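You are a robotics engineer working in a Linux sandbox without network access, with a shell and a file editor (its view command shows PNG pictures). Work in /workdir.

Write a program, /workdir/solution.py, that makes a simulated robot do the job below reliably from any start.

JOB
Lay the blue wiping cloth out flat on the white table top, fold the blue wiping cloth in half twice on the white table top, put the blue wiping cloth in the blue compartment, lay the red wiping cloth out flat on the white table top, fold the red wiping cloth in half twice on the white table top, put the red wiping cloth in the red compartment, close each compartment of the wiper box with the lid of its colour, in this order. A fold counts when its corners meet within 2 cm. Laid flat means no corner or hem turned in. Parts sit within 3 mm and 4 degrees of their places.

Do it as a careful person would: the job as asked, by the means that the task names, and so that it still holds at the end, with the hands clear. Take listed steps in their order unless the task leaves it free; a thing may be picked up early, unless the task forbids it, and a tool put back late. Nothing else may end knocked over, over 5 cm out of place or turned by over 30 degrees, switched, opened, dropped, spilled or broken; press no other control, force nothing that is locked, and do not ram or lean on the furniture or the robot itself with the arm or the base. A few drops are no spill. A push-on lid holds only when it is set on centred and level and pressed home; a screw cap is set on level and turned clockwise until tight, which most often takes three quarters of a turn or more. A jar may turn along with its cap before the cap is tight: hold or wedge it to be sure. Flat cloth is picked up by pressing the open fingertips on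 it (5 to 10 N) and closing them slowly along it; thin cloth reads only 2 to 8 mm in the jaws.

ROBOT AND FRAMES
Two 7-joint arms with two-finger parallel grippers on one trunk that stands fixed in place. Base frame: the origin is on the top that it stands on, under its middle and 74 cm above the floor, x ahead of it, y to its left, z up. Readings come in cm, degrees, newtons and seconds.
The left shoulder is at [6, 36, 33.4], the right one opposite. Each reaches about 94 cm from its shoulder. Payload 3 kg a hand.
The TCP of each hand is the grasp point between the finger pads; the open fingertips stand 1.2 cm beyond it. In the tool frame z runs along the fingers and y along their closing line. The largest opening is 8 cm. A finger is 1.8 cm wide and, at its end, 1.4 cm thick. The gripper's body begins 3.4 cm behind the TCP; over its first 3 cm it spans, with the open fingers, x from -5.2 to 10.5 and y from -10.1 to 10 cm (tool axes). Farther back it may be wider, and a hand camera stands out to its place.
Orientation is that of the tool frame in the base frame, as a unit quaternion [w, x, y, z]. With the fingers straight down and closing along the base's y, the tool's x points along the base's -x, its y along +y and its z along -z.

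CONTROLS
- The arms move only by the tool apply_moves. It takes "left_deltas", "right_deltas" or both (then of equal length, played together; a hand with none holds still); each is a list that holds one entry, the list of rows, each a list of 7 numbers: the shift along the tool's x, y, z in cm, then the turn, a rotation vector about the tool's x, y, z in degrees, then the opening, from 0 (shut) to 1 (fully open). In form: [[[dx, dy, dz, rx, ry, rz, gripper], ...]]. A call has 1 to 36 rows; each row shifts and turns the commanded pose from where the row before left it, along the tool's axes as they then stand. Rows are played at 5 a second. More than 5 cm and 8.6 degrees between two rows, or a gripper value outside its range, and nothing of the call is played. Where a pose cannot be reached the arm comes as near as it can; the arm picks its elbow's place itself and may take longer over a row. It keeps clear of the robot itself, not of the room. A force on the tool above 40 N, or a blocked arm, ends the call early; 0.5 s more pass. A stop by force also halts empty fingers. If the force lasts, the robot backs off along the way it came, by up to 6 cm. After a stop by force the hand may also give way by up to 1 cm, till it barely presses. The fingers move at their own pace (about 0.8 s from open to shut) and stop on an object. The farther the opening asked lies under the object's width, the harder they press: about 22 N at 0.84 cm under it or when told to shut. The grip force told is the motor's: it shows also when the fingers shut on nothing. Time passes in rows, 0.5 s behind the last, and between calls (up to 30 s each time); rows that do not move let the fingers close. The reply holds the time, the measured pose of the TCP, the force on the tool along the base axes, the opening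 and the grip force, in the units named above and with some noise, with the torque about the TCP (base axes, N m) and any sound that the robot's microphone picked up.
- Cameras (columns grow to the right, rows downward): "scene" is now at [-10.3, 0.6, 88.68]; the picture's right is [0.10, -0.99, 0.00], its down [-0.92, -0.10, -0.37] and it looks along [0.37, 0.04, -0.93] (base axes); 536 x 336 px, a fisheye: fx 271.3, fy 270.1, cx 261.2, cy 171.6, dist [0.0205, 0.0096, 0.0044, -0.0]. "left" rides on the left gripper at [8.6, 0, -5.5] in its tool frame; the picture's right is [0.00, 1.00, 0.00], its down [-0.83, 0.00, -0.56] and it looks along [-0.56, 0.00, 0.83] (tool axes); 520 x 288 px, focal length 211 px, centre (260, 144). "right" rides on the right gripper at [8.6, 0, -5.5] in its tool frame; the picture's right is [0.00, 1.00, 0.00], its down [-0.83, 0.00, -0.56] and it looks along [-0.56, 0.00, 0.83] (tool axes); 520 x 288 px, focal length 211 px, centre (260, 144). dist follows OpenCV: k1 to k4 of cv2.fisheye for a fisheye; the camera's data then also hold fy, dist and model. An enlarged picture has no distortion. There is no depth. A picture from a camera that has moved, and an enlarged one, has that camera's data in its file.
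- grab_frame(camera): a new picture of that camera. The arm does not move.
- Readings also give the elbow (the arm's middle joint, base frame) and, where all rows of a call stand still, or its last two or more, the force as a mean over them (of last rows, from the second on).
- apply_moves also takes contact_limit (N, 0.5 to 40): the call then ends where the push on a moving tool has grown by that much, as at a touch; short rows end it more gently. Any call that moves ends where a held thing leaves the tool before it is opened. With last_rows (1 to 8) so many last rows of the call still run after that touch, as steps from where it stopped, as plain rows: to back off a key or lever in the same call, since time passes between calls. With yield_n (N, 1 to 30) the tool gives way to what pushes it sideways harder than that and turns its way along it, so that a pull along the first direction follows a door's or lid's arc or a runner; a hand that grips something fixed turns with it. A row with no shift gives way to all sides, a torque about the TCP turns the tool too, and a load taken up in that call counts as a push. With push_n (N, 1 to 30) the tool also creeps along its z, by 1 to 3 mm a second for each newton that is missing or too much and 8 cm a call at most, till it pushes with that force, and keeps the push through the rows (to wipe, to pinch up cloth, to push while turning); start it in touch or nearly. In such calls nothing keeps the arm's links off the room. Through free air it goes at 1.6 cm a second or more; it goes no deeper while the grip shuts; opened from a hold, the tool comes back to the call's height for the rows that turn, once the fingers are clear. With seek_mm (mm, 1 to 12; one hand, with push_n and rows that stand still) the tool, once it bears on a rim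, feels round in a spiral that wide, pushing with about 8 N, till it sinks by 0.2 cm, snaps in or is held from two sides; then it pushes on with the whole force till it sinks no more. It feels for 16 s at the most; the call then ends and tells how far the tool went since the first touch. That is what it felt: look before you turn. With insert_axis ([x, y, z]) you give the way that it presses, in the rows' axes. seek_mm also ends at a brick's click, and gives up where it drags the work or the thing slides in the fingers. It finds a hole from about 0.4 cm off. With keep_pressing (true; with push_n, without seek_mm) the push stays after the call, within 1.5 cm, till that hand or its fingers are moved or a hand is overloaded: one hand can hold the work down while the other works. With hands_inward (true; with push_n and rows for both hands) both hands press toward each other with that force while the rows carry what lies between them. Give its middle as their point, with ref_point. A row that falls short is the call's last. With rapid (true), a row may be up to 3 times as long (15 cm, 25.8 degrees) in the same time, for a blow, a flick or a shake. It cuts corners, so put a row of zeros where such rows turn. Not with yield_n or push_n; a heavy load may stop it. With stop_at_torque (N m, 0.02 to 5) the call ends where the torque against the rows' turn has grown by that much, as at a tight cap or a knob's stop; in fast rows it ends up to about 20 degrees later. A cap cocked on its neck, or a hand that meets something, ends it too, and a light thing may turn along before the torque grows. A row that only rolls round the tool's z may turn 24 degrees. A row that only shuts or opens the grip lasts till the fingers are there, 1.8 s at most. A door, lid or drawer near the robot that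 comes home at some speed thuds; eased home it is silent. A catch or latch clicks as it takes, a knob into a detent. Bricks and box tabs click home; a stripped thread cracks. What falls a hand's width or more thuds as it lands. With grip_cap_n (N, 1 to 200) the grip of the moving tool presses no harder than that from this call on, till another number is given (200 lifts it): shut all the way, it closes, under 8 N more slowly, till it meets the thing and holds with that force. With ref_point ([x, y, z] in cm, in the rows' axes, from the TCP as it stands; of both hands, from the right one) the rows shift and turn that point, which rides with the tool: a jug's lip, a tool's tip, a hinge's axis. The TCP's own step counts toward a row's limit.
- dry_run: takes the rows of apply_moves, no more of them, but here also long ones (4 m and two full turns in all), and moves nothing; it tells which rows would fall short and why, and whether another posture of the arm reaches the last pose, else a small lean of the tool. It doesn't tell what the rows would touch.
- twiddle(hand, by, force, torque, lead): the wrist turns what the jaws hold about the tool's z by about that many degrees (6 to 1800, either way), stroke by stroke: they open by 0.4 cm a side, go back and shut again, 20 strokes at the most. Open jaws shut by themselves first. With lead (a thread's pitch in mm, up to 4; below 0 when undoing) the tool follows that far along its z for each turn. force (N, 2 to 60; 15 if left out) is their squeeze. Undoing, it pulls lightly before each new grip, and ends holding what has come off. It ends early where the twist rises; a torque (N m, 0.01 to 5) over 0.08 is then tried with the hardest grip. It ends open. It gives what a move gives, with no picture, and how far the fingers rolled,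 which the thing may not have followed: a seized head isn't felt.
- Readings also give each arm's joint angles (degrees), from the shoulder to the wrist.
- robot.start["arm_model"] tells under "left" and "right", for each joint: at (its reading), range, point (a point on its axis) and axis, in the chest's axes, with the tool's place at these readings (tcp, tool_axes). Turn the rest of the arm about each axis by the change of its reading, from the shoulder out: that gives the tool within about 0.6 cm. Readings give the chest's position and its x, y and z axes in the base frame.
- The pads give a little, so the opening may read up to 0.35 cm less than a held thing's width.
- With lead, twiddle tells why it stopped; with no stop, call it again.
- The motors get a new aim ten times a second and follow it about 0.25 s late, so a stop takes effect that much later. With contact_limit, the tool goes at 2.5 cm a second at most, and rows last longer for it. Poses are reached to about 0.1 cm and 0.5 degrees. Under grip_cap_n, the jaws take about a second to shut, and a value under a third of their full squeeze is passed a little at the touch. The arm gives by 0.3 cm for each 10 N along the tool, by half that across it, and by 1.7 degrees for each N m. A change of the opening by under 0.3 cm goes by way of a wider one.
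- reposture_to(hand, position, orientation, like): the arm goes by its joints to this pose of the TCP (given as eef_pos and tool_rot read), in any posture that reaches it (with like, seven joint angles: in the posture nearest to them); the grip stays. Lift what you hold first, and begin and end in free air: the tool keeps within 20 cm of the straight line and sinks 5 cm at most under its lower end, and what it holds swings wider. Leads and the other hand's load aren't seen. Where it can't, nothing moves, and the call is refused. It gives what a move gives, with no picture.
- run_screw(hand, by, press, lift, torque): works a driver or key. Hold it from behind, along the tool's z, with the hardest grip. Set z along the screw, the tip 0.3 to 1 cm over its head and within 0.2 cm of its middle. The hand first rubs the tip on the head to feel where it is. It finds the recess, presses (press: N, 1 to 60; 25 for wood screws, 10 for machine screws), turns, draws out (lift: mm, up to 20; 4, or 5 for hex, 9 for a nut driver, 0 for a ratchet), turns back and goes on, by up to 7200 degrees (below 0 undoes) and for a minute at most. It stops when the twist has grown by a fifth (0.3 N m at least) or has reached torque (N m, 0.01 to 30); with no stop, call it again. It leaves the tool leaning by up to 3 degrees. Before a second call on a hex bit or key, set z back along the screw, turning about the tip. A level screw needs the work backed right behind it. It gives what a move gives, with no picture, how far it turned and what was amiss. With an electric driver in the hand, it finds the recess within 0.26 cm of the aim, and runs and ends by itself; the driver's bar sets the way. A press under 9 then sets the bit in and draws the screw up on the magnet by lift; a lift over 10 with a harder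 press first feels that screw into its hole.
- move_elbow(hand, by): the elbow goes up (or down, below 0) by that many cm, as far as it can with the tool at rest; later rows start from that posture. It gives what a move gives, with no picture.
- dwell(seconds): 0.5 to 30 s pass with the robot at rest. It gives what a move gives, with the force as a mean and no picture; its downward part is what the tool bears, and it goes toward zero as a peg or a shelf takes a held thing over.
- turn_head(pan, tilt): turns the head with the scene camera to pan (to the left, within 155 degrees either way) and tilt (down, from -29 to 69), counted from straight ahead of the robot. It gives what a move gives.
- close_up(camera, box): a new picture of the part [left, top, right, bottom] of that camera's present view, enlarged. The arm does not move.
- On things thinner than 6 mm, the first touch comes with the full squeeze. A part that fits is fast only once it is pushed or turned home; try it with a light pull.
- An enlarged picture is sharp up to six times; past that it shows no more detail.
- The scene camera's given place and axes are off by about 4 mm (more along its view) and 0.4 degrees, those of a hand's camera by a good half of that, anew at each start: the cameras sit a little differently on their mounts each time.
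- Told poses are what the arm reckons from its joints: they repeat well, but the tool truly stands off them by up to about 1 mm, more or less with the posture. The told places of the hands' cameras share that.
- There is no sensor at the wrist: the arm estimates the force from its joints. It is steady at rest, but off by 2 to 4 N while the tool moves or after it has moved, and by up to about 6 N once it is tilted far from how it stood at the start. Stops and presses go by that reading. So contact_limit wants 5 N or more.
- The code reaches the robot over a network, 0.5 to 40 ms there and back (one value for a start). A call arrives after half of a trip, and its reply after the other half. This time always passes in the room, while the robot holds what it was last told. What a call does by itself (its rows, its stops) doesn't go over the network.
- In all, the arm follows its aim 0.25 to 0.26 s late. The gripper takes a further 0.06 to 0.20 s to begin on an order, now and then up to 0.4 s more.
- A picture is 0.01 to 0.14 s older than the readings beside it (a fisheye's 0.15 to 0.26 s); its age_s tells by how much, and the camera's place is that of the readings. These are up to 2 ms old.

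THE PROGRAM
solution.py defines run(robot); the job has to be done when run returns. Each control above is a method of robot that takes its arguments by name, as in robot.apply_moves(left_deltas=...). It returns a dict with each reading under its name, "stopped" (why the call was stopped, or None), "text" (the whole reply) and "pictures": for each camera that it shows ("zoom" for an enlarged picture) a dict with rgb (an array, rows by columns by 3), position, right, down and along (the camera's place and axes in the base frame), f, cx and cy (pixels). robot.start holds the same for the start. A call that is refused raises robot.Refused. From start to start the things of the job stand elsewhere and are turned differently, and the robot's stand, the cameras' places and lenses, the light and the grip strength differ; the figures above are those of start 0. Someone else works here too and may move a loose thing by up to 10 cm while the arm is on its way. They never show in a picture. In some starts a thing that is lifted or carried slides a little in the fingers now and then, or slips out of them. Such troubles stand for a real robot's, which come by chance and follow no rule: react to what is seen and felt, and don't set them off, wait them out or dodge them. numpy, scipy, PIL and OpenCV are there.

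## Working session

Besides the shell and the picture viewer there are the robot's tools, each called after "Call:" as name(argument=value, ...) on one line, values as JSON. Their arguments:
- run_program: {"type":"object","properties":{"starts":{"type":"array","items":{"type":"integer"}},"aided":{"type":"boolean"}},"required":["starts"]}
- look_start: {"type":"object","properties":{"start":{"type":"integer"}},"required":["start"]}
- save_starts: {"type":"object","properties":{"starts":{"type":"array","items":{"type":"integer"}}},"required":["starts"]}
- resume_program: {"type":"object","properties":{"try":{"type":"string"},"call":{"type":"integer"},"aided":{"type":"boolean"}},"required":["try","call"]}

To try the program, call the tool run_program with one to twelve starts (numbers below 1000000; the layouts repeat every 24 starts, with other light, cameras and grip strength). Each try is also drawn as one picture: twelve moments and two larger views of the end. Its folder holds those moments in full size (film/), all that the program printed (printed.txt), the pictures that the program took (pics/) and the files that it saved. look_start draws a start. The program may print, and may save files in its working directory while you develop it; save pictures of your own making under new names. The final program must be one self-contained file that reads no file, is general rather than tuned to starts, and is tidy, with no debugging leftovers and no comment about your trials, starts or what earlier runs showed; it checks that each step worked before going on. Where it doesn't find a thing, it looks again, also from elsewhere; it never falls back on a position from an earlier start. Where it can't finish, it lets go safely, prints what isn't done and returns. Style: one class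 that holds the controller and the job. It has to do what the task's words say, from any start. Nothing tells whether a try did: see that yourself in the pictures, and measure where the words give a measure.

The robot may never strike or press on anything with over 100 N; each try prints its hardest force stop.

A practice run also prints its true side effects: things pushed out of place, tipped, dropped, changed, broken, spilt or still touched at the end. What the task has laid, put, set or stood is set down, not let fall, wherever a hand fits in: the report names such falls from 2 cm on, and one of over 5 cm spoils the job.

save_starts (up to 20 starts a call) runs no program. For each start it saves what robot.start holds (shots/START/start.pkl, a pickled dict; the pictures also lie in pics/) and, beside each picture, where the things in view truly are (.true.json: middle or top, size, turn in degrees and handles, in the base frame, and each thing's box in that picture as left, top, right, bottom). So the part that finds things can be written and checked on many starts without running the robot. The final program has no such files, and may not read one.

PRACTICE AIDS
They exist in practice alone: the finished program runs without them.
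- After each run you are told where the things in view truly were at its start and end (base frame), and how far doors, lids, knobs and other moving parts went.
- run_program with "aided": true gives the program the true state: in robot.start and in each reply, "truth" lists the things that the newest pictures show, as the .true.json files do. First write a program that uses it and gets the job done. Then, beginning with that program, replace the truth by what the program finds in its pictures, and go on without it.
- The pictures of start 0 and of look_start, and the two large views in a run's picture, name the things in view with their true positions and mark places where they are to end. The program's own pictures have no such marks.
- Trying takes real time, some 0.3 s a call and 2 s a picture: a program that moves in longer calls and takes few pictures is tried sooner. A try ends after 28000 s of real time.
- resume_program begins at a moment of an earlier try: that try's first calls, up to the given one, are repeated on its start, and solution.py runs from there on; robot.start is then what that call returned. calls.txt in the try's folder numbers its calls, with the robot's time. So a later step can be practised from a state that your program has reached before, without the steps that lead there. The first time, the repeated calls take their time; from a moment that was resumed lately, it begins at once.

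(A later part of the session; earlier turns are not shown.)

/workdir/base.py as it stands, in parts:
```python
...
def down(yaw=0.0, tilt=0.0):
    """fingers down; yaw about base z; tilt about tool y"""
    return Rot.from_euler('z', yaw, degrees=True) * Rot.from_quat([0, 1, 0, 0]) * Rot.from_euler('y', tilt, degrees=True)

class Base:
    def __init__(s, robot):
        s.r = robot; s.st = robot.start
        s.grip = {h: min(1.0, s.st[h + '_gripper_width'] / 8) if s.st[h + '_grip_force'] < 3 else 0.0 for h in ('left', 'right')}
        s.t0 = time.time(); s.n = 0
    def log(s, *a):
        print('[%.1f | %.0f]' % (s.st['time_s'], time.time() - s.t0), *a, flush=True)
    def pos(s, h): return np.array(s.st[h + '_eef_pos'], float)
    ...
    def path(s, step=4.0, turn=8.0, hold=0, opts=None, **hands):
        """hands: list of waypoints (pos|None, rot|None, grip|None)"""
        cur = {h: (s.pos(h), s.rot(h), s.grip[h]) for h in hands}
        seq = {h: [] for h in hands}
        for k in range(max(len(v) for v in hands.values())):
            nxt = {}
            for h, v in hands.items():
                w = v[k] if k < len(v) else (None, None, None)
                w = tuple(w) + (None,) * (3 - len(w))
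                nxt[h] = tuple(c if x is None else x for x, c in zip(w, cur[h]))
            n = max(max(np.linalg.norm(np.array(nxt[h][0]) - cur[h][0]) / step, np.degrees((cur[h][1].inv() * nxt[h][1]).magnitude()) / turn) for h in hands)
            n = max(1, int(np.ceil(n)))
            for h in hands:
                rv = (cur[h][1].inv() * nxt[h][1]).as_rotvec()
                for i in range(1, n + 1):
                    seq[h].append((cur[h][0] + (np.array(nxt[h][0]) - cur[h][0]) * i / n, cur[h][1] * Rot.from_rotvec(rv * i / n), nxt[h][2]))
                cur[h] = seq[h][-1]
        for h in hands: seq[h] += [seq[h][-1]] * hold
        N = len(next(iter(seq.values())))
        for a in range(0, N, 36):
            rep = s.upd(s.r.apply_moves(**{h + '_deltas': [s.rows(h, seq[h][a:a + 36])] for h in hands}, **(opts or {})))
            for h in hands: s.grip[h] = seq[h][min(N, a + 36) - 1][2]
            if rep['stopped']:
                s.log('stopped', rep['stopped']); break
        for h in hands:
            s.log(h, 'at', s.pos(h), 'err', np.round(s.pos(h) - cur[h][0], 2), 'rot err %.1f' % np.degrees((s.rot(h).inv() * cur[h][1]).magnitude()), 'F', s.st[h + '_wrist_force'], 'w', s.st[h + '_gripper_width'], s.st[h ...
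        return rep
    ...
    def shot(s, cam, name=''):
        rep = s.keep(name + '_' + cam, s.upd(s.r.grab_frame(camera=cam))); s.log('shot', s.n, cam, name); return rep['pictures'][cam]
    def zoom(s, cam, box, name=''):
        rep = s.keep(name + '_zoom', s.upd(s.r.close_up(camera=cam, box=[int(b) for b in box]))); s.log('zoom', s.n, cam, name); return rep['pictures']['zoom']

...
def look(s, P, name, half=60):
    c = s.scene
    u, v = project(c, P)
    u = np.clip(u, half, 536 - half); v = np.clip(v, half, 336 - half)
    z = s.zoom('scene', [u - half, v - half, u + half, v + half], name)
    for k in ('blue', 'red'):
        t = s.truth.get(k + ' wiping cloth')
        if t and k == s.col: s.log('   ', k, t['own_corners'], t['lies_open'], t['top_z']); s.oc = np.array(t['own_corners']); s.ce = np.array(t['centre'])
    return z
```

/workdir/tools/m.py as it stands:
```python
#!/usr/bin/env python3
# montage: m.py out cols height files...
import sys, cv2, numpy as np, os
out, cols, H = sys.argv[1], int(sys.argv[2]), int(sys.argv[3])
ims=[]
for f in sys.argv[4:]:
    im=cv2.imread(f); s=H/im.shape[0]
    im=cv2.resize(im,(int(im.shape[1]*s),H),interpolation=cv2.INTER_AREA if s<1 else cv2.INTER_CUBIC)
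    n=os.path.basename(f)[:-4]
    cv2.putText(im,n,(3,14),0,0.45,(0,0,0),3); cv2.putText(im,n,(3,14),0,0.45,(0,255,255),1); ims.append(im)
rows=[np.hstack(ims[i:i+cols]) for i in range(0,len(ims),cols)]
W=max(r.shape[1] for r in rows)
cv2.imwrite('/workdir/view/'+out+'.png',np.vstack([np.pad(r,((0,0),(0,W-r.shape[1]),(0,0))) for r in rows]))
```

Call:
run_program(starts=[0,1,6,12], aided=true)

```text
start 0: the program ran to its end; ended at 27 s after 15 calls; force stops 0; side effects: none; picture: runs/004_start0/film.png
truly, at the start (base frame, cm): blue wiping cloth middle [46.9, -17.3, 1.9], its own corners [[46.6, -18.5, 0.1], [41.3, -10.6, 3.7], [46.6, -20.6, 1.6], [55.2, -24.3, 0.1]], 28% lying open; white table top top [19.5, 11.0, 0.0], turned 90.0 degrees; blue compartment top [48.3, 39.0, 0.4], turned 90.0 degrees; red wiping cloth middle [22.7, -24.1, 1.6], its own corners [[20.0, -35.4, 0.1], [25.0, -26.3, 0.1], [32.9, -14.7, 0.9], [12.3, -24.8, 0.1]], 31% lying open; red compartment top [28.7, 39.0, 0.4], turned 90.0 degrees; blue lid middle [23.8, 61.9, 1.8], turned -89.0 degrees; red lid middle [47.1, 64.1, 1.8], turned 87.0 degrees; wiper box middle [38.5, 39.0, 2.5], turned 90.0 degrees
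truly, at the end (base frame, cm): blue wiping cloth middle [46.3, -7.6, 0.9], its own corners [[36.8, 3.5, 0.2], [50.1, 7.7, 0.1], [42.9, -4.7, 0.8], [45.3, -23.0, 0.1]], 48% lying open; white table top top [19.5, 11.0, 0.0], turned 90.0 degrees; blue compartment top [48.3, 39.0, 0.4], turned 90.0 degrees; red wiping cloth middle [22.7, -24.1, 1.6], its own corners [[20.0, -35.4, 0.1], [25.0, -26.3, 0.1], [32.9, -14.7, 0.9], [12.3, -24.8, 0.1]], 31% lying open; red compartment top [28.7, 39.0, 0.4], turned 90.0 degrees; blue lid middle [23.8, 61.9, 1.8], turned -89.0 degrees; red lid middle [47.1, 64.1, 1.8], turned 87.0 degrees; wiper box middle [38.5, 39.0, 2.5], turned 90.0 degrees
1798032275.292817
[1.2 | 2] shot 1 scene 
[1.2 | 4] zoom 2 scene start
[1.2 | 4]     blue [[46.6, -18.5, 0.1], [41.3, -10.6, 3.7], [46.6, -20.6, 1.6], [55.2, -24.3, 0.1]] 0.28 5.8
[1.2 | 4] corner 3 [ 55.2 -24.3   0.1] 49.856603933943205
[4.8 | 7] right at [ 54.09 -23.38   1.77] err [ 0.04 -0.05 -0.03] rot err 0.2 F [-0.1, -0.2, -0.9] w 4.0 0.2 q [9.8, 28.9, 3.8, 135.1, -6.9, 16.4, -30.0]
[4.8 | 7] left at [45.02 41.93 30.04] err [ 0.02 -0.07  0.04] rot err 0.3 F [-0.4, -0.8, 0.7] w 8.0 0.1 q [15.0, -17.1, -39.5, 141.8, 32.0, 73.0, -126.9]
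[4.8 | 8] shot 3 right pre
[5.9 | 11] right at [ 54.16 -23.32   1.42] err [ 0.07  0.06 -0.35] rot err 0.4 F [-1.7, -0.3, 9.1] w 4.0 0.1 q [10.4, 29.5, 3.3, 134.9, -7.2, 15.7, -29.5]
[13.2 | 28] right at [ 54.19 -23.3    1.45] err [0.03 0.02 0.03] rot err 0.4 F [1.1, -1.3, 6.6] w 0.28 8.0 q [10.2, 29.5, 3.5, 134.8, -7.2, 15.9, -29.7]
[13.2 | 30] shot 4 right closed
[17.6 | 41] right at [44.92  4.77 47.74] err [-0.08 -0.23 -0.26] rot err 0.4 F [0.1, -0.3, -0.6] w 0.28 7.4 q [18.8, 0.4, 27.6, 96.7, 0.1, 83.0, 46.5]
[17.6 | 42] shot 5 right hang
[17.6 | 43] zoom 6 scene hang
[17.6 | 43]     blue [[41.0, 10.6, 19.8], [49.8, 1.2, 12.8], [44.5, 3.9, 29.4], [42.4, 2.0, 43.1]] 0.15 48.2
[17.6 | 45] shot 7 left hang
[24.2 | 61] left at [45.02 49.99 40.01] err [ 0.02 -0.01  0.01] rot err 0.3 F [-0.6, 0.9, 0.1] w 8.0 0.0 q [-15.2, -25.8, -3.9, 134.8, -2.0, 71.0, -18.2]
[24.2 | 61] right at [ 45.19 -22.06   2.  ] err [ 0.19 -0.06  0.  ] rot err 0.3 F [-0.1, 0.7, -1.0] w 0.28 6.8 q [3.6, 22.7, 10.7, 149.4, -23.8, 9.1, 37.1]
[27.1 | 66] right at [ 39.84 -39.85  25.06] err [-0.16  0.15  0.06] rot err 0.2 F [0.2, 0.5, 0.5] w 4.8 0.1 q [-15.8, -31.1, 9.8, 161.7, 7.4, 49.5, -12.2]
[27.1 | 68] zoom 8 scene laid
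[27.1 | 68]     blue [[36.8, 3.5, 0.2], [50.1, 7.7, 0.1], [42.9, -4.7, 0.8], [45.3, -23.0, 0.1]] 0.48 3.5
1798032343.0303757

start 1: the program ran to its end; ended at 23 s after 15 calls; force stops 0; side effects: none; picture: runs/004_start1/film.png
truly, at the start (base frame, cm): blue wiping cloth middle [51.4, -15.1, 1.9], its own corners [[49.2, -16.6, 0.1], [44.0, -8.7, 3.9], [46.9, -15.3, 5.4], [61.7, -17.9, 0.1]], 24% lying open; white table top top [19.5, 11.0, 0.0], turned 90.0 degrees; blue compartment top [48.3, 39.0, 0.4], turned 90.0 degrees; red wiping cloth middle [23.0, -21.0, 1.5], its own corners [[28.2, -31.5, 0.1], [26.8, -21.5, 0.1], [27.2, -8.1, 0.1], [13.8, -19.2, 0.1]], 33% lying open; red compartment top [28.7, 39.0, 0.4], turned 90.0 degrees; blue lid middle [25.6, 62.5, 1.8], turned 88.0 degrees; red lid middle [50.6, 64.0, 1.8], turned 90.0 degrees; wiper box middle [38.5, 39.0, 2.5], turned 90.0 degrees
truly, at the end (base frame, cm): blue wiping cloth middle [44.5, -9.0, 0.6], its own corners [[47.9, 4.1, 0.9], [41.6, 1.0, 0.1], [42.6, -18.1, 0.1], [50.6, -16.1, 0.1]], 50% lying open; white table top top [19.5, 11.0, 0.0], turned 90.0 degrees; blue compartment top [48.3, 39.0, 0.4], turned 90.0 degrees; red wiping cloth middle [23.0, -21.0, 1.5], its own corners [[28.2, -31.5, 0.1], [26.8, -21.5, 0.1], [27.2, -8.1, 0.1], [13.8, -19.2, 0.1]], 33% lying open; red compartment top [28.7, 39.0, 0.4], turned 90.0 degrees; blue lid middle [25.6, 62.5, 1.8], turned 88.0 degrees; red lid middle [50.6, 64.0, 1.8], turned 90.0 degrees; wiper box middle [38.5, 39.0, 2.5], turned 90.0 degrees
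1798032275.716397
[1.3 | 3] shot 1 scene 
[1.3 | 4] zoom 2 scene start
[1.3 | 4]     blue [[49.2, -16.6, 0.1], [44.0, -8.7, 3.9], [46.9, -15.3, 5.4], [61.7, -17.9, 0.1]] 0.24 5.7
[1.3 | 4] corner 3 [ 61.7 -17.9   0.1] 74.7919608093647
[4.9 | 8] right at [ 60.25 -17.5    1.79] err [-0.    0.01 -0.01] rot err 0.1 F [0.0, 1.2, 0.8] w 4.0 0.3 q [15.5, 36.0, 2.9, 119.8, -4.3, 24.3, -53.0]
[4.9 | 8] left at [44.99 41.96 29.94] err [-0.01 -0.04 -0.06] rot err 0.2 F [-0.3, -2.3, 0.7] w 8.0 0.0 q [13.0, -16.4, -37.8, 141.6, 32.8, 73.6, -127.8]
[4.9 | 9] shot 3 right pre
[6.0 | 13] right at [ 60.3  -17.46   1.6 ] err [ 0.05  0.04 -0.19] rot err 0.2 F [-1.1, 2.4, 5.6] w 4.01 0.4 q [15.5, 36.4, 3.0, 119.5, -4.3, 24.3, -53.0]
[8.9 | 22] right at [ 60.33 -17.42   1.64] err [0.03 0.04 0.04] rot err 0.3 F [0.3, 1.5, 6.4] w 0.26 30.6 q [15.7, 36.4, 2.8, 119.5, -4.4, 24.3, -52.6]
[8.9 | 23] shot 4 right closed
[13.2 | 35] right at [44.91  4.82 47.68] err [-0.09 -0.18 -0.32] rot err 0.4 F [1.5, 1.3, 1.1] w 0.25 30.3 q [27.7, 0.3, 18.8, 96.8, -0.2, 82.8, 46.2]
[13.2 | 35] shot 5 right hang
[13.2 | 37] zoom 6 scene hang
[13.2 | 37]     blue [[46.6, 1.6, 19.6], [41.6, 2.7, 15.8], [43.5, -0.7, 33.7], [49.3, 5.1, 39.7]] 0.12 48.0
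[13.2 | 38] shot 7 left hang
[19.8 | 59] left at [45.01 50.05 40.03] err [0.01 0.05 0.03] rot err 0.0 F [2.3, -0.7, 1.9] w 8.0 0.1 q [-16.5, -25.8, -2.9, 134.8, -1.4, 71.0, -18.6]
[19.8 | 59] right at [ 44.74 -21.99   2.04] err [-0.26  0.01  0.04] rot err 0.3 F [2.6, 2.0, 4.3] w 0.25 30.6 q [10.9, 21.8, 5.6, 150.8, -15.5, 7.4, 31.1]
[23.5 | 66] right at [ 40.11 -39.83  25.03] err [0.11 0.17 0.03] rot err 0.5 F [1.1, 0.2, 0.0] w 4.84 0.0 q [-8.1, -30.1, 1.8, 161.4, 1.4, 48.9, -7.7]
[23.5 | 67] zoom 8 scene laid
[23.5 | 67]     blue [[47.9, 4.1, 0.9], [41.6, 1.0, 0.1], [42.6, -18.1, 0.1], [50.6, -16.1, 0.1]] 0.5 2.7
1798032342.603967

start 6: the program ran to its end; ended at 22 s after 15 calls; force stops 0; side effects: none; picture: runs/004_start6/film.png
truly, at the start (base frame, cm): blue wiping cloth middle [49.1, -28.7, 1.8], its own corners [[47.4, -29.2, 0.1], [47.6, -16.2, 0.1], [45.3, -31.6, 4.7], [56.8, -34.7, 0.1]], 30% lying open; white table top top [19.5, 11.0, 0.0], turned 90.0 degrees; blue compartment top [48.3, 39.0, 0.4], turned 90.0 degrees; red wiping cloth middle [26.1, -18.3, 1.4], its own corners [[24.0, -28.7, 0.1], [28.4, -20.6, 0.1], [35.6, -7.4, 0.1], [16.6, -20.6, 0.2]], 31% lying open; red compartment top [28.7, 39.0, 0.4], turned 90.0 degrees; blue lid middle [24.6, 59.7, 1.8], turned 90.0 degrees; red lid middle [47.2, 62.6, 1.8], turned 76.0 degrees; wiper box middle [38.5, 39.0, 2.5], turned 90.0 degrees
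truly, at the end (base frame, cm): blue wiping cloth middle [45.3, -4.1, 0.4], its own corners [[25.7, -2.2, 0.1], [44.9, -22.8, 1.4], [48.1, -5.7, 0.1], [48.4, 16.1, 0.7]], 86% lying open; white table top top [19.5, 11.0, 0.0], turned 90.0 degrees; blue compartment top [48.3, 39.0, 0.4], turned 90.0 degrees; red wiping cloth middle [26.1, -18.4, 1.4], its own corners [[24.0, -28.7, 0.1], [28.4, -20.6, 0.1], [34.3, -10.7, 0.3], [16.5, -20.6, 0.2]], 30% lying open; red compartment top [28.7, 39.0, 0.4], turned 90.0 degrees; blue lid middle [24.6, 59.7, 1.8], turned 90.0 degrees; red lid middle [47.2, 62.6, 1.8], turned 76.0 degrees; wiper box middle [38.5, 39.0, 2.5], turned 90.0 degrees
1798032277.346265
[1.1 | 3] shot 1 scene 
[1.1 | 4] zoom 2 scene start
[1.1 | 4]     blue [[47.4, -29.2, 0.1], [47.6, -16.2, 0.1], [45.3, -31.6, 4.7], [56.8, -34.7, 0.1]] 0.3 5.5
[1.1 | 4] corner 1 [ 47.6 -16.2   0.1] 6.842773412630947
[4.6 | 8] right at [ 47.84 -17.75   1.78] err [ 0.06 -0.06 -0.02] rot err 0.0 F [2.3, 1.0, -0.9] w 4.0 0.0 q [21.8, 25.4, 1.2, 142.9, -2.5, 11.7, 18.6]
[4.6 | 8] left at [45.   42.06 30.04] err [0.   0.06 0.04] rot err 0.2 F [-0.6, -0.3, 0.1] w 8.0 0.0 q [39.2, -29.2, -62.0, 142.8, 19.0, 67.2, -115.8]
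[4.6 | 8] shot 3 right pre
[5.7 | 12] right at [ 47.92 -17.7    1.38] err [ 0.08  0.05 -0.4 ] rot err 0.4 F [-1.0, 0.8, 8.7] w 4.0 0.0 q [22.6, 26.2, 0.5, 142.7, -2.9, 11.0, 19.1]
[8.2 | 17] right at [ 47.91 -17.68   1.4 ] err [-0.01  0.02  0.02] rot err 0.5 F [2.3, -1.7, 7.8] w 0.22 32.3 q [22.4, 26.1, 0.8, 142.5, -2.9, 11.4, 18.8]
[8.2 | 19] shot 4 right closed
[12.3 | 29] right at [44.94  4.83 47.76] err [-0.06 -0.17 -0.24] rot err 0.3 F [3.0, -1.7, -0.2] w 0.22 32.4 q [29.3, 0.4, 17.0, 96.7, 0.0, 82.8, 46.4]
[12.3 | 29] shot 5 right hang
[12.3 | 31] zoom 6 scene hang
[12.3 | 31]     blue [[40.6, 9.9, 22.1], [45.0, 4.9, 46.8], [44.9, -1.0, 22.5], [45.1, 3.7, 7.9]] 0.14 48.3
[12.3 | 32] shot 7 left hang
[19.0 | 50] left at [45.03 49.93 40.01] err [ 0.03 -0.07  0.01] rot err 0.2 F [-1.6, 0.9, 0.3] w 8.0 0.0 q [-2.3, -26.9, -14.9, 134.9, -7.2, 71.2, -13.4]
[19.0 | 50] right at [ 44.97 -21.99   2.01] err [-0.03  0.01  0.01] rot err 0.0 F [0.9, -0.3, 0.8] w 0.22 32.6 q [11.6, 22.0, 5.2, 150.4, -13.1, 7.9, 29.5]
[21.7 | 55] right at [ 40.01 -39.95  24.98] err [ 0.01  0.05 -0.02] rot err 0.2 F [1.4, -1.5, -0.7] w 4.83 0.1 q [-6.5, -30.5, -0.3, 161.8, 0.2, 48.6, -6.9]
[21.7 | 56] zoom 8 scene laid
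[21.7 | 56]     blue [[25.7, -2.2, 0.1], [44.9, -22.8, 1.4], [48.1, -5.7, 0.1], [48.4, 16.1, 0.7]] 0.86 2.9
1798032333.4261937

start 12: the program ran to its end; ended at 22 s after 15 calls; force stops 0; side effects: none; picture: runs/004_start12/film.png
truly, at the start (base frame, cm): blue wiping cloth middle [49.9, -23.0, 2.0], its own corners [[48.0, -23.5, 0.1], [48.6, -11.1, 0.1], [47.5, -26.8, 3.6], [58.3, -29.4, 0.1]], 25% lying open; white table top top [19.5, 11.0, 0.0], turned 90.0 degrees; blue compartment top [48.3, 39.0, 0.4], turned 90.0 degrees; red wiping cloth middle [21.9, -19.0, 1.4], its own corners [[25.6, -29.7, 0.1], [24.2, -20.0, 0.1], [24.7, -5.1, 0.1], [11.4, -25.3, 0.1]], 34% lying open; red compartment top [28.7, 39.0, 0.4], turned 90.0 degrees; blue lid middle [17.4, 62.9, 1.8], turned 95.0 degrees; red lid middle [45.8, 62.6, 1.8], turned -177.0 degrees
truly, at the end (base frame, cm): blue wiping cloth middle [46.1, -4.8, 0.7], its own corners [[49.4, 2.0, 0.6], [44.9, -21.6, 1.3], [47.5, 2.7, 0.1], [44.8, 13.3, 0.3]], 51% lying open; white table top top [19.5, 11.0, 0.0], turned 90.0 degrees; blue compartment top [48.3, 39.0, 0.4], turned 90.0 degrees; red wiping cloth middle [21.9, -19.0, 1.4], its own corners [[25.6, -29.7, 0.1], [24.2, -20.0, 0.1], [24.7, -5.1, 0.1], [11.4, -25.3, 0.1]], 34% lying open; red compartment top [28.7, 39.0, 0.4], turned 90.0 degrees; red lid middle [45.8, 62.6, 1.8], turned -177.0 degrees; wiper box middle [38.5, 39.0, 2.5], turned 90.0 degrees
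1798032277.9476953
[1.2 | 3] shot 1 scene 
[1.2 | 5] zoom 2 scene start
[1.2 | 5]     blue [[48.0, -23.5, 0.1], [48.6, -11.1, 0.1], [47.5, -26.8, 3.6], [58.3, -29.4, 0.1]] 0.25 6.0
[1.2 | 5] corner 1 [ 48.6 -11.1   0.1] 6.234480095541215
[4.8 | 8] right at [ 48.85 -12.65   1.87] err [ 0.09 -0.06  0.07] rot err 0.2 F [-0.1, -1.8, -1.1] w 4.0 0.2 q [25.5, 27.9, 2.4, 137.1, -4.2, 15.2, 25.2]
[4.8 | 8] left at [44.97 42.02 29.99] err [-0.03  0.02 -0.01] rot err 0.1 F [-0.8, 0.4, 1.2] w 7.99 0.0 q [-31.2, -12.6, 4.4, 140.4, 40.8, 80.1, -134.8]
[4.8 | 8] shot 3 right pre
[5.9 | 12] right at [ 48.88 -12.62   1.33] err [ 0.03  0.03 -0.54] rot err 0.4 F [-1.1, -3.1, 9.6] w 4.03 0.3 q [26.3, 28.8, 1.7, 136.8, -4.6, 14.4, 25.9]
[8.4 | 21] right at [ 48.9  -12.61   1.35] err [0.02 0.01 0.02] rot err 0.3 F [-0.7, -2.6, 5.5] w 0.29 22.8 q [26.2, 28.8, 1.8, 136.7, -4.4, 14.5, 26.0]
[8.4 | 23] shot 4 right closed
[12.4 | 32] right at [44.89  4.75 47.78] err [-0.11 -0.25 -0.22] rot err 0.3 F [-0.2, -1.4, -1.2] w 0.29 22.4 q [31.0, 0.2, 15.3, 96.9, 0.1, 82.8, 46.1]
[12.4 | 33] shot 5 right hang
[12.4 | 34] zoom 6 scene hang
[12.4 | 34]     blue [[45.5, 5.8, 21.5], [44.9, 4.8, 46.7], [49.2, 2.0, 20.9], [43.2, -1.8, 9.4]] 0.15 48.1
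[12.4 | 35] shot 7 left hang
[19.0 | 53] left at [45.01 49.95 40.05] err [ 0.01 -0.05  0.05] rot err 0.2 F [-1.4, -1.0, -0.3] w 7.99 0.1 q [-52.7, -29.8, 28.1, 134.5, 14.1, 72.7, -32.0]
[19.0 | 53] right at [ 44.75 -21.91   1.9 ] err [-0.25  0.09 -0.1 ] rot err 0.1 F [0.3, -0.7, 0.1] w 0.29 22.8 q [12.6, 22.0, 4.6, 150.7, -12.0, 7.3, 28.6]
[22.1 | 58] right at [ 40.18 -39.97  25.03] err [0.18 0.03 0.03] rot err 0.3 F [-0.8, 0.3, -1.3] w 4.75 0.0 q [-5.6, -30.0, -1.3, 161.3, -0.2, 48.8, -6.8]
[22.1 | 59] zoom 8 scene laid
[22.1 | 59]     blue [[49.4, 2.0, 0.6], [44.9, -21.6, 1.3], [47.5, 2.7, 0.1], [44.8, 13.3, 0.3]] 0.51 3.1
1798032337.2040672
```

```bash
cd /workdir; ls runs
```

```text
003_start0
004_start0
004_start1
004_start12
004_start6
```

```bash
cd /workdir; ls runs/004_start0/pics | grep png | tr '\n' ' '; f=""; for s in 0 1 6 12; do d=runs/004_start$s/pics; f="$f $(ls $d/*.png | tail -n +5 | grep -v left)"; done; tools/m.py a 6 215 $f
```

```text
000_left.png 000_right.png 000_scene.png 002_scene.png 003_zoom.png 005_right.png 009_right.png 011_right.png 012_zoom.png 013_left.png 017_zoom.png 
```

View /workdir/view/a.png

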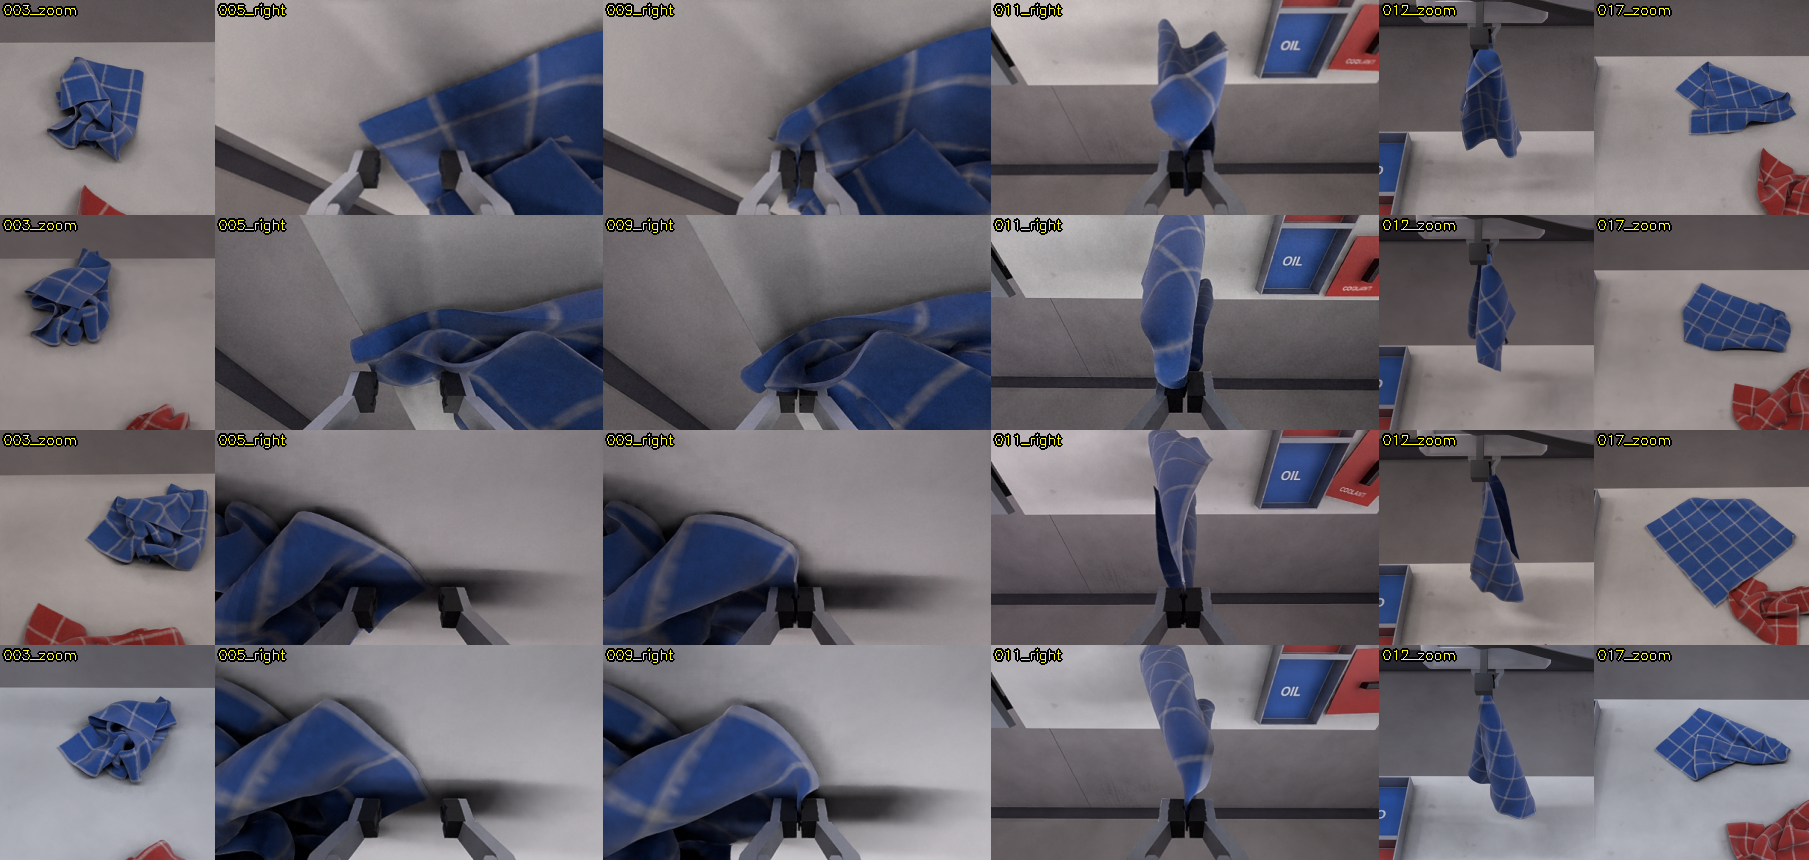

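```bash
cd /workdir; python3 - <<'E'
s=open('base.py').read()
s=s.replace("*a, flush=True)","*a, file=s.lf, flush=True)").replace("s.t0 = time.time(); s.n = 0","s.t0 = time.time(); s.n = 0; s.lf = open('log.txt', 'w')")
s=s.replace(""", 'q', s.st[h + '_joint angles'])""",")").replace("; s.log('shot', s.n, cam, name)","").replace("; s.log('zoom', s.n, cam, name)","").replace("s.log('   ', k,","s.log('   >>', name,")
s+='''
def unit(v): return np.asarray(v, float) / np.linalg.norm(v)
def ang(d): return np.degrees(np.arctan2(d[1], d[0]))
def yaw_for(h, d):
    mid = 80 if h == 'right' else -80
    return (ang(d) - 90 - mid + 90) % 180 - 90 + mid
def park(s):
    s.path(left=[([*s.pos('left')[:2], 14],), ([42, 42, 25], down(-90))], right=[([*s.pos('right')[:2], 14],), ([42, -42, 25], down(90))], step=4.9)
def tru(s, cam, name):
    s.shot(cam, name); t = s.truth.get(s.col + ' wiping cloth')
    if t: s.log('   >>', name, t['own_corners'], t['lies_open'], t['top_z']); s.oc = np.array(t['own_corners']); s.ce = np.array(t['centre'])
def pinch(s, g, force=6, **hands):
    s.path(**{h: [([*p, 12], down(y), g), ([*p, 1.7],)] for h, (p, y) in hands.items()}, step=4.9)
    s.path(**{h: [(None,)] for h in hands}, hold=1, opts=dict(push_n=force))
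    s.path(**{h: [(None, None, g * k) for k in (0.75, 0.5, 0.25, 0)] for h in hands}, opts=dict(push_n=force))
'''
open('base.py','w').write(s)
E
cat > exp.py <<'E'

def run(robot):
    s = Base(robot); s.col = 'blue'
    s.scene = s.shot('scene')
    r = np.array(s.truth['red wiping cloth']['centre'])
    s.path(right=[([r[0], r[1], 12], down(0), 1), ([r[0], r[1], 1.8],)])
    s.path(right=[(None, None, 0), ([r[0], r[1], 8],), ([30, -30, 8],), ([42, -40, 8],), ([42, -40, 3],), (None, None, 1), ([42, -40, 20],)])
    look(s, [40, 0, 0], 'start', 75)
    C = s.oc[:, :2]
    e = unit(C[3] - C[0]); n = np.array([e[1], -e[0]])
    dr, dl = unit(e + n), unit(n - e)
    pr, pl = C[0] + 1.5 * dr, C[3] + 1.5 * dl
    pinch(s, 0.5, right=(pr, yaw_for('right', dr)), left=(pl, yaw_for('left', dl)))
    tru(s, 'left', 'pinched'); s.shot('right')
    W = np.linalg.norm(pr - pl) / 2 - 0.3
    s.path(right=[([*pr, 15],), ([24, 3 - W, 33], down(90))], left=[([*pl, 15],), ([24, 3 + W, 33], down(-90))], hold=3, step=3)
    tru(s, 'scene', 'hang'); s.shot('left')
    pts = [(24, 28), (36, 14), (48, 4), (51, 2)]
    s.path(right=[([x, 3 - W, z],) for x, z in pts], left=[([x, 3 + W, z],) for x, z in pts], step=3)
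    tru(s, 'left', 'down'); s.shot('right')
    s.path(right=[(None, None, 0.6)], left=[(None, None, 0.6)])
    tru(s, 'left', 'open'); s.shot('right')
    park(s)
    look(s, [40, 0, 0], 'laid', 75)
E
cat base.py exp.py > solution.py; tail -2 runs/004_start6/calls.txt
```

```text
14 21.7 s apply_moves
15 21.7 s close_up
```

Call:
resume_program(try="004_start6", call=15, aided=true)

```text
start 6: the program ran to its end; ended at 41 s after 20 calls; force stops 0; side effects: none; picture: runs/005_start6/film.png
truly, at the start (base frame, cm): blue wiping cloth middle [49.1, -28.7, 1.8], its own corners [[47.4, -29.2, 0.1], [47.6, -16.2, 0.1], [45.3, -31.6, 4.7], [56.8, -34.7, 0.1]], 30% lying open; white table top top [19.5, 11.0, 0.0], turned 90.0 degrees; blue compartment top [48.3, 39.0, 0.4], turned 90.0 degrees; red wiping cloth middle [26.1, -18.3, 1.4], its own corners [[24.0, -28.7, 0.1], [28.4, -20.6, 0.1], [35.6, -7.4, 0.1], [16.6, -20.6, 0.2]], 31% lying open; red compartment top [28.7, 39.0, 0.4], turned 90.0 degrees; blue lid middle [24.6, 59.7, 1.8], turned 90.0 degrees; red lid middle [47.2, 62.6, 1.8], turned 76.0 degrees; wiper box middle [38.5, 39.0, 2.5], turned 90.0 degrees
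truly, at the end (base frame, cm): blue wiping cloth middle [45.3, -4.1, 0.4], its own corners [[25.7, -2.2, 0.1], [44.9, -22.8, 1.4], [48.1, -5.7, 0.1], [48.4, 16.1, 0.7]], 86% lying open; white table top top [19.5, 11.0, 0.0], turned 90.0 degrees; blue compartment top [48.3, 39.0, 0.4], turned 90.0 degrees; red wiping cloth middle [26.1, -18.4, 1.4], its own corners [[24.0, -28.7, 0.1], [28.4, -20.6, 0.1], [34.3, -10.7, 0.3], [16.5, -20.6, 0.2]], 30% lying open; red compartment top [28.7, 39.0, 0.4], turned 90.0 degrees; blue lid middle [24.6, 59.7, 1.8], turned 90.0 degrees; red lid middle [47.2, 62.6, 1.8], turned 76.0 degrees; wiper box middle [38.5, 39.0, 2.5], turned 90.0 degrees
```

```bash
cd /workdir; d=$(ls -td runs/* | head -1); echo $d; cat $d/log.txt; tools/m.py a 4 270 $(ls $d/pics/*.png | grep -v 000_)
```

```text
runs/005_start6
[25.6 | 5] stopped stopped in row 8 (right hand): the arm was blocked (upper arm on something outside); the commanded pose is now the measured one
[25.6 | 5] right at [ 29.81 -23.96  15.1 ] err [ 3.71 -5.56 13.3 ] rot err 0.8 F [1.3, 1.2, 0.0] w 8.0 0.1
[28.2 | 7] stopped stopped in row 3 (right hand): the arm was blocked (upper arm on something outside); the commanded pose is now the measured one
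[28.2 | 7] right at [ 29.75 -23.91  14.88] err [-12.25  16.09  -5.12] rot err 0.6 F [1.4, -0.2, -0.3] w 0.0 27.7
[28.2 | 9]    >> start [[25.7, -2.2, 0.1], [44.9, -22.8, 1.4], [48.1, -5.7, 0.1], [48.4, 16.1, 0.7]] 0.86 2.9
[29.2 | 10] stopped stopped in row 3 (right hand): the arm was blocked (upper arm on something outside); the commanded pose is now the measured one
[29.2 | 10] right at [ 29.53 -21.47  14.58] err [  2.34 -19.11  12.88] rot err 75.5 F [0.6, -1.9, -0.6] w 4.0 0.0
[29.2 | 10] left at [45.43 45.75 36.64] err [-2.81 31.14 34.94] rot err 5.4 F [0.1, -0.3, 0.4] w 4.0 0.0
[30.1 | 11] right at [ 29.5  -21.52  14.21] err [-0.03 -0.05 -0.37] rot err 0.2 F [0.3, 0.0, 0.7] w 4.0 0.0
[30.1 | 11] left at [45.43 45.86 36.24] err [ 0.    0.11 -0.4 ] rot err 0.1 F [-1.2, -0.1, 0.8] w 4.0 0.1
[31.7 | 12] right at [ 29.53 -21.51  14.01] err [ 0.03  0.01 -0.2 ] rot err 0.1 F [0.5, 0.1, -0.9] w 0.0 30.8
[31.7 | 12] left at [45.44 45.77 36.11] err [ 0.01 -0.09 -0.13] rot err 0.0 F [-1.5, 0.8, 1.0] w 0.0 31.3
[31.7 | 12]    >> pinched [[25.7, -2.2, 0.1], [44.9, -22.8, 1.4], [48.1, -5.7, 0.1], [48.4, 16.1, 0.7]] 0.86 2.9
[33.5 | 14] stopped stopped in row 3 (right hand): the arm was blocked (upper arm on something outside); the commanded pose is now the measured one
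[33.5 | 14] right at [ 29.47 -20.23  14.16] err [  5.47 -10.01 -18.84] rot err 82.2 F [2.3, 0.4, 0.9] w 0.0 31.0
[33.5 | 14] left at [45.71 43.47 34.47] err [21.71 27.25  1.47] rot err 89.4 F [-0.4, 0.3, 0.4] w 0.0 30.8
[33.5 | 16]    >> hang [[25.7, -2.2, 0.1], [44.9, -22.8, 1.4], [48.1, -5.7, 0.1], [48.4, 16.1, 0.7]] 0.86 2.9
[35.2 | 19] stopped stopped in row 3 (right hand): the arm was blocked (upper arm on something outside); the commanded pose is now the measured one
[35.2 | 19] right at [ 29.07 -19.48  15.19] err [-21.93  -9.26  13.19] rot err 0.3 F [1.8, 0.6, -0.5] w 0.0 30.9
[35.2 | 19] left at [44.   41.31 33.94] err [-7.   25.09 31.94] rot err 0.0 F [-1.2, 0.6, 0.2] w 0.0 30.9
[35.2 | 19]    >> down [[25.7, -2.2, 0.1], [44.9, -22.8, 1.4], [48.1, -5.7, 0.1], [48.4, 16.1, 0.7]] 0.86 2.9
[36.5 | 21] right at [ 29.08 -19.48  15.18] err [ 0.01  0.   -0.01] rot err 0.0 F [1.7, 0.5, -0.5] w 4.84 0.1
[36.5 | 21] left at [44.01 41.31 33.94] err [0.01 0.   0.  ] rot err 0.1 F [-1.6, 0.5, -0.1] w 4.84 0.1
[36.5 | 22]    >> open [[25.7, -2.2, 0.1], [44.9, -22.8, 1.4], [48.1, -5.7, 0.1], [48.4, 16.1, 0.7]] 0.86 2.9
[40.6 | 28] left at [42.   41.93 25.11] err [ 0.   -0.07  0.11] rot err 0.3 F [-1.1, 1.2, 0.8] w 4.84 0.0
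[40.6 | 28] right at [ 42.01 -42.04  24.94] err [ 0.01 -0.04 -0.06] rot err 0.2 F [1.3, 0.4, -0.6] w 4.84 0.0
[40.6 | 30]    >> laid [[25.7, -2.2, 0.1], [44.9, -22.8, 1.4], [48.1, -5.7, 0.1], [48.4, 16.1, 0.7]] 0.86 2.9
```

View /workdir/view/a.png

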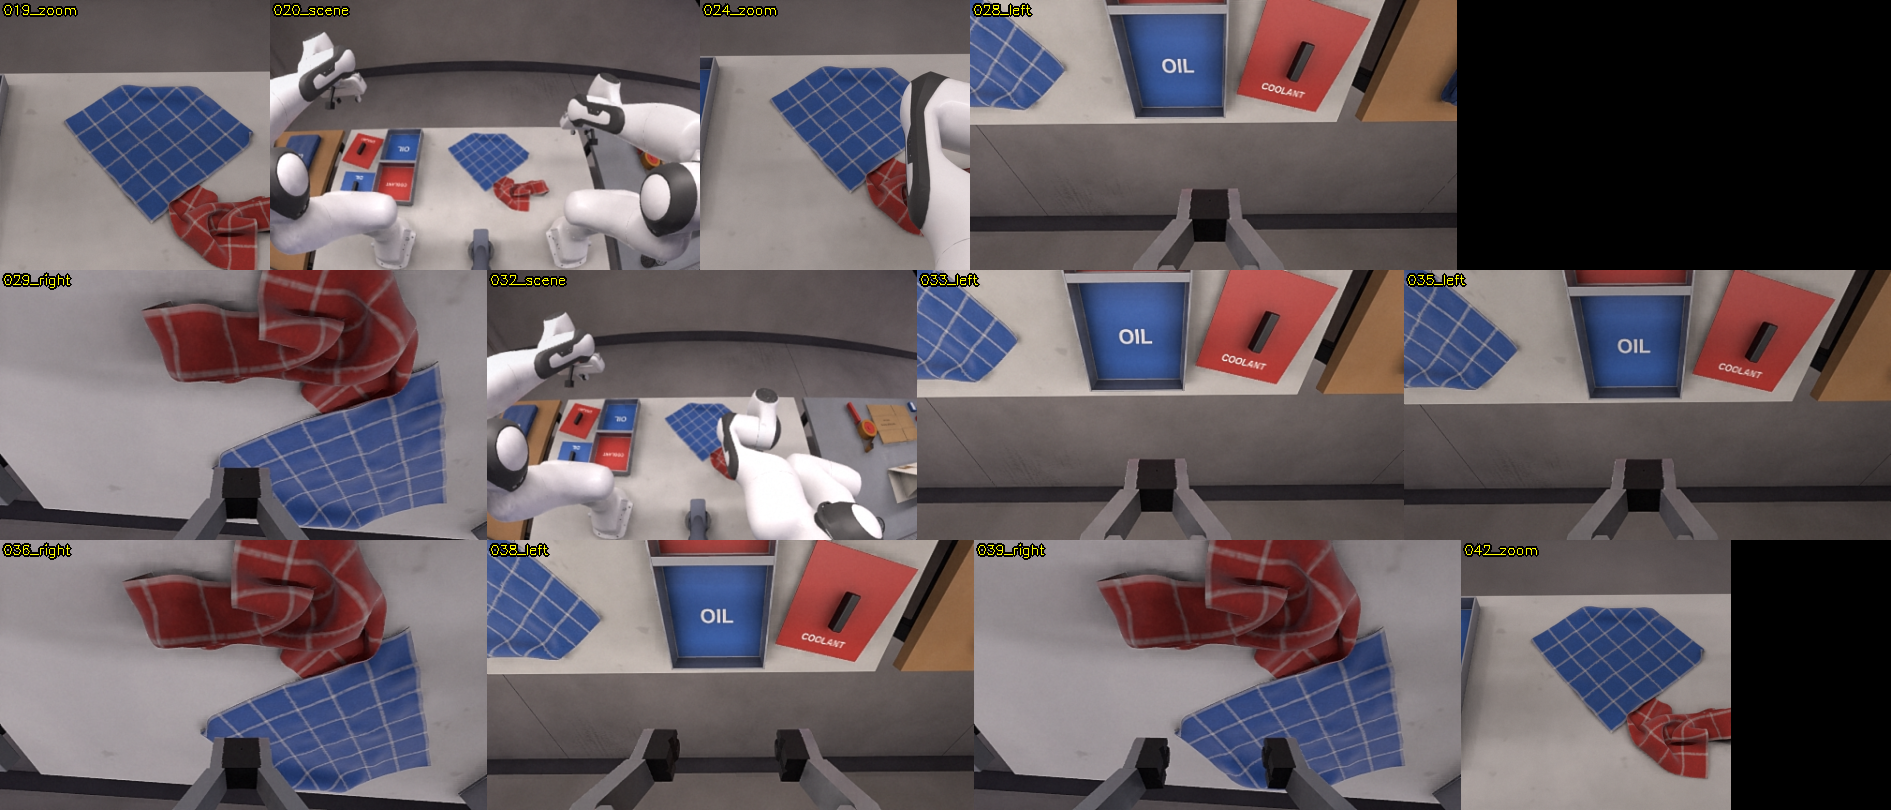

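```bash
cd /workdir; cat > tools/kin.py <<'E'
import pickle, numpy as np
from scipy.spatial.transform import Rotation as Rot
from scipy.optimize import least_squares
M=pickle.load(open('/workdir/shots/0/start.pkl','rb'))['arm_model']
def down(yaw=0.0, tilt=0.0):
    return Rot.from_euler('z', yaw, degrees=True) * Rot.from_quat([0, 1, 0, 0]) * Rot.from_euler('y', tilt, degrees=True)
def fk(h,q):
    m=M[h]; R=np.eye(3); t=np.zeros(3); pts=[]
    for a,p,ax,qq in zip(m['at'],m['point'],m['axis'],q):
        pts.append(R@p+t+[0,0,33.4])
        Q=Rot.from_rotvec(np.array(ax)*np.radians(qq-a)).as_matrix()
        t=R@(p-Q@p)+t; R=R@Q
    return R@m['tcp']+t+[0,0,33.4], R@np.array(m['tool_axes']).T, np.array(pts)
def ik(h,p,R):
    m=M[h]; lo,hi=np.array(m['range']).T; lo=lo.copy(); hi=hi.copy(); lo[6]=-400; hi[6]=400
    sg=1 if h=='right' else -1
    az=np.degrees(np.arctan2(p[1]+36*sg,p[0]-6))
    x=R.apply([0,1,0]); yaw=np.degrees(np.arctan2(x[1],x[0]))-90
    q7=(sg*(az-yaw)+45+180)%360-180-45
    def f(q):
        a,B,_=fk(h,q)
        return np.r_[a-p,Rot.from_matrix(B@R.as_matrix().T).as_rotvec(degrees=True),0.003*q[2]]
    r=least_squares(f,[sg*az,10,0,135,0,40,q7],bounds=(lo,hi))
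    return r.x,np.abs(r.fun[:6]).max(),fk(h,r.x)[2]
if __name__=='__main__':
    np.set_printoptions(precision=0,suppress=True)
    for z in (1.5,7,15,30,48):
        for r in (18,23,28,33,38,76,80):
            print(z,r,end=': ')
            for t in ((0,15,25,35) if r<50 else (0,-15)):
                q,e,P=ik('right',np.array([6+r,-36,z]),down(0,t))
                print('t%d'%t,q[[1,2,3,5]],'x%.0f'%P[2][0],'X' if e>.1 else '',end=' | ')
            print()
E
python3 tools/kin.py
```

```text
1.5 18: t0 [ 36.  59. 174. -33.] x18 X | t15 [ 17. -35. 174.  17.] x11  | t25 [ 11. -18. 174.  21.] x12  | t35 [ 14.  -0. 168.  33.] x14  | 
1.5 23: t0 [ 25.  46. 174. -21.] x17  | t15 [ 12.  -0. 173.  11.] x12  | t25 [ 13.  -0. 166.  25.] x13  | t35 [ 17.  -0. 160.  39.] x15  | 
1.5 28: t0 [ 16.   0. 172.  -9.] x15  | t15 [ 14.  -0. 164.  16.] x14  | t25 [ 16.  -0. 158.  31.] x15  | t35 [ 20.  -0. 151.  44.] x17  | 
1.5 33: t0 [ 18.   0. 164.  -2.] x16  | t15 [ 18.  -0. 156.  21.] x16  | t25 [ 20.  -0. 149.  36.] x17  | t35 [ 24.  -0. 142.  49.] x19  | 
1.5 38: t0 [ 21.  -0. 156.   3.] x17  | t15 [ 21.  -0. 147.  26.] x18  | t25 [ 24.  -0. 140.  41.] x19  | t35 [ 29.   0. 132.  54.] x21  | 
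1.5 76: t0 [64.  0. 64. 51.] x34  | t-15 [58. -0. 82. 25.] x33  | 
1.5 80: t0 [84. -0. 27. 69.] x37 X | t-15 [66. -0. 67. 33.] x35  | 
7 18: t0 [  6.  27. 164. -11.] x9  | t15 [ 82. -77. 174.  91.] x-11 X | t25 [-31. -88. 174.  50.] x-0  | t35 [ -1.  -0. 171.  46.] x5  | 
7 23: t0 [ 37. -82. 174.  37.] x-2 X | t15 [-14. -75. 174.  29.] x2  | t25 [ -1.  -0. 169.  37.] x5  | t35 [  4.  -0. 162.  49.] x8  | 
7 28: t0 [ 17. -80. 170.  18.] x4  | t15 [  0.  -0. 167.  28.] x6  | t25 [  4.  -0. 160.  40.] x8  | t35 [ 10.  -0. 153.  52.] x11  | 
7 33: t0 [  4.  -0. 168.   9.] x8  | t15 [  6.  -0. 158.  31.] x9  | t25 [ 10.  -0. 151.  44.] x11  | t35 [ 15.  -0. 144.  56.] x14  | 
7 38: t0 [  9.  -0. 159.  12.] x11  | t15 [ 11.  -0. 149.  34.] x12  | t25 [ 15.  -0. 142.  48.] x14  | t35 [ 20.   0. 134.  60.] x17  | 
7 76: t0 [58.  0. 68. 55.] x33  | t-15 [51. -0. 86. 28.] x31  | 
7 80: t0 [72.  0. 41. 67.] x36  | t-15 [59. -0. 71. 35.] x33  | 
15 18: t0 [-99. -81. 174. 102.] x-11 X | t15 [-99. -83. 174. 109.] x-12 X | t25 [-55. -67. 174.  77.] x-11  | t35 [-22.  -0. 171.  66.] x-6  | 
15 23: t0 [-99. -85. 174. 100.] x-11 X | t15 [-37. -48. 174.  55.] x-9  | t25 [-21.  -0. 169.  57.] x-5  | t35 [-12.  -0. 162.  65.] x-1  | 
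15 28: t0 [-37. -56. 174.  40.] x-8  | t15 [-18.  -0. 167.  46.] x-4  | t25 [-12.  -0. 160.  56.] x-0  | t35 [ -5.  -0. 153.  66.] x3  | 
15 33: t0 [-16.  -0. 169.  27.] x-3  | t15 [ -9.  -0. 158.  46.] x1  | t25 [ -4.  -0. 151.  57.] x4  | t35 [  3.  -0. 144.  68.] x7  | 
15 38: t0 [ -8.  -0. 160.  28.] x2  | t15 [ -2.  -0. 149.  47.] x5  | t25 [  4.  -0. 142.  60.] x8  | t35 [ 10.  -0. 134.  71.] x11  | 
15 76: t0 [50.  0. 69. 61.] x30  | t-15 [43. -0. 88. 35.] x27  | 
15 80: t0 [65.  0. 43. 72.] x35  | t-15 [50. -0. 73. 41.] x30  | 
30 18: t0 [-93.  34. 174.  98.] x-18  | t15 [-63.   0. 169.  89.] x-22  | t25 [-52.  -0. 164.  93.] x-19  | t35 [-42.  -0. 160.  98.] x-15  | 
30 23: t0 [-64.   0. 172.  72.] x-22  | t15 [-49.   0. 163.  81.] x-18  | t25 [-40.  -0. 158.  88.] x-14  | t35 [-32.  -0. 152.  94.] x-11  | 
30 28: t0 [-50.   0. 166.  64.] x-18  | t15 [-38.  -0. 156.  76.] x-13  | t25 [-30.  -0. 150.  84.] x-10  | t35 [-22.  -0. 145.  92.] x-6  | 
30 33: t0 [-38.   0. 159.  59.] x-13  | t15 [-27.  -0. 149.  74.] x-9  | t25 [-20.  -0. 142.  83.] x-5  | t35 [-13.  -0. 136.  92.] x-1  | 
30 38: t0 [-28.   0. 151.  56.] x-9  | t15 [-18.  -0. 141.  72.] x-4  | t25 [-11.  -0. 134.  83.] x-0  | t35 [ -4.   0. 127.  93.] x4  | 
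30 76: t0 [44.  0. 58. 78.] x28  | t-15 [32.  0. 82. 51.] x23  | 
30 80: t0 [62.  0. 27. 91.] x34 X | t-15 [41.  0. 67. 57.] x27  | 
48 18: t0 [-69.   0. 147. 102.] x-24  | t15 [-57.   0. 140. 112.] x-21  | t25 [-50.  -0. 137. 118.] x-18  | t35 [-44.  -0. 134. 125.] x-16  | 
48 23: t0 [-60.   0. 144.  96.] x-21  | t15 [-48.   0. 136. 107.] x-18  | t25 [-41.  -0. 132. 114.] x-15  | t35 [-35.  -0. 128. 122.] x-12  | 
48 28: t0 [-50.   0. 140.  91.] x-18  | t15 [-40.   0. 131. 104.] x-14  | t25 [-33.  -0. 126. 112.] x-11  | t35 [-26.  -0. 121. 120.] x-8  | 
48 33: t0 [-41.   0. 134.  87.] x-15  | t15 [-31.   0. 125. 101.] x-10  | t25 [-24.  -0. 119. 110.] x-7  | t35 [-17.  -0. 113. 119.] x-3  | 
48 38: t0 [-32.   0. 128.  84.] x-11  | t15 [-22.  -0. 118.  99.] x-6  | t25 [-15.  -0. 111. 109.] x-2  | t35 [ -8.  -0. 104. 119.] x1  | 
48 76: t0 [ 48.   0.  27. 104.] x29 X | t-15 [33.  0. 53. 78.] x23  | 
48 80: t0 [ 49.   0.  27. 102.] x30 X | t-15 [49.  0. 27. 88.] x30 X | 
```

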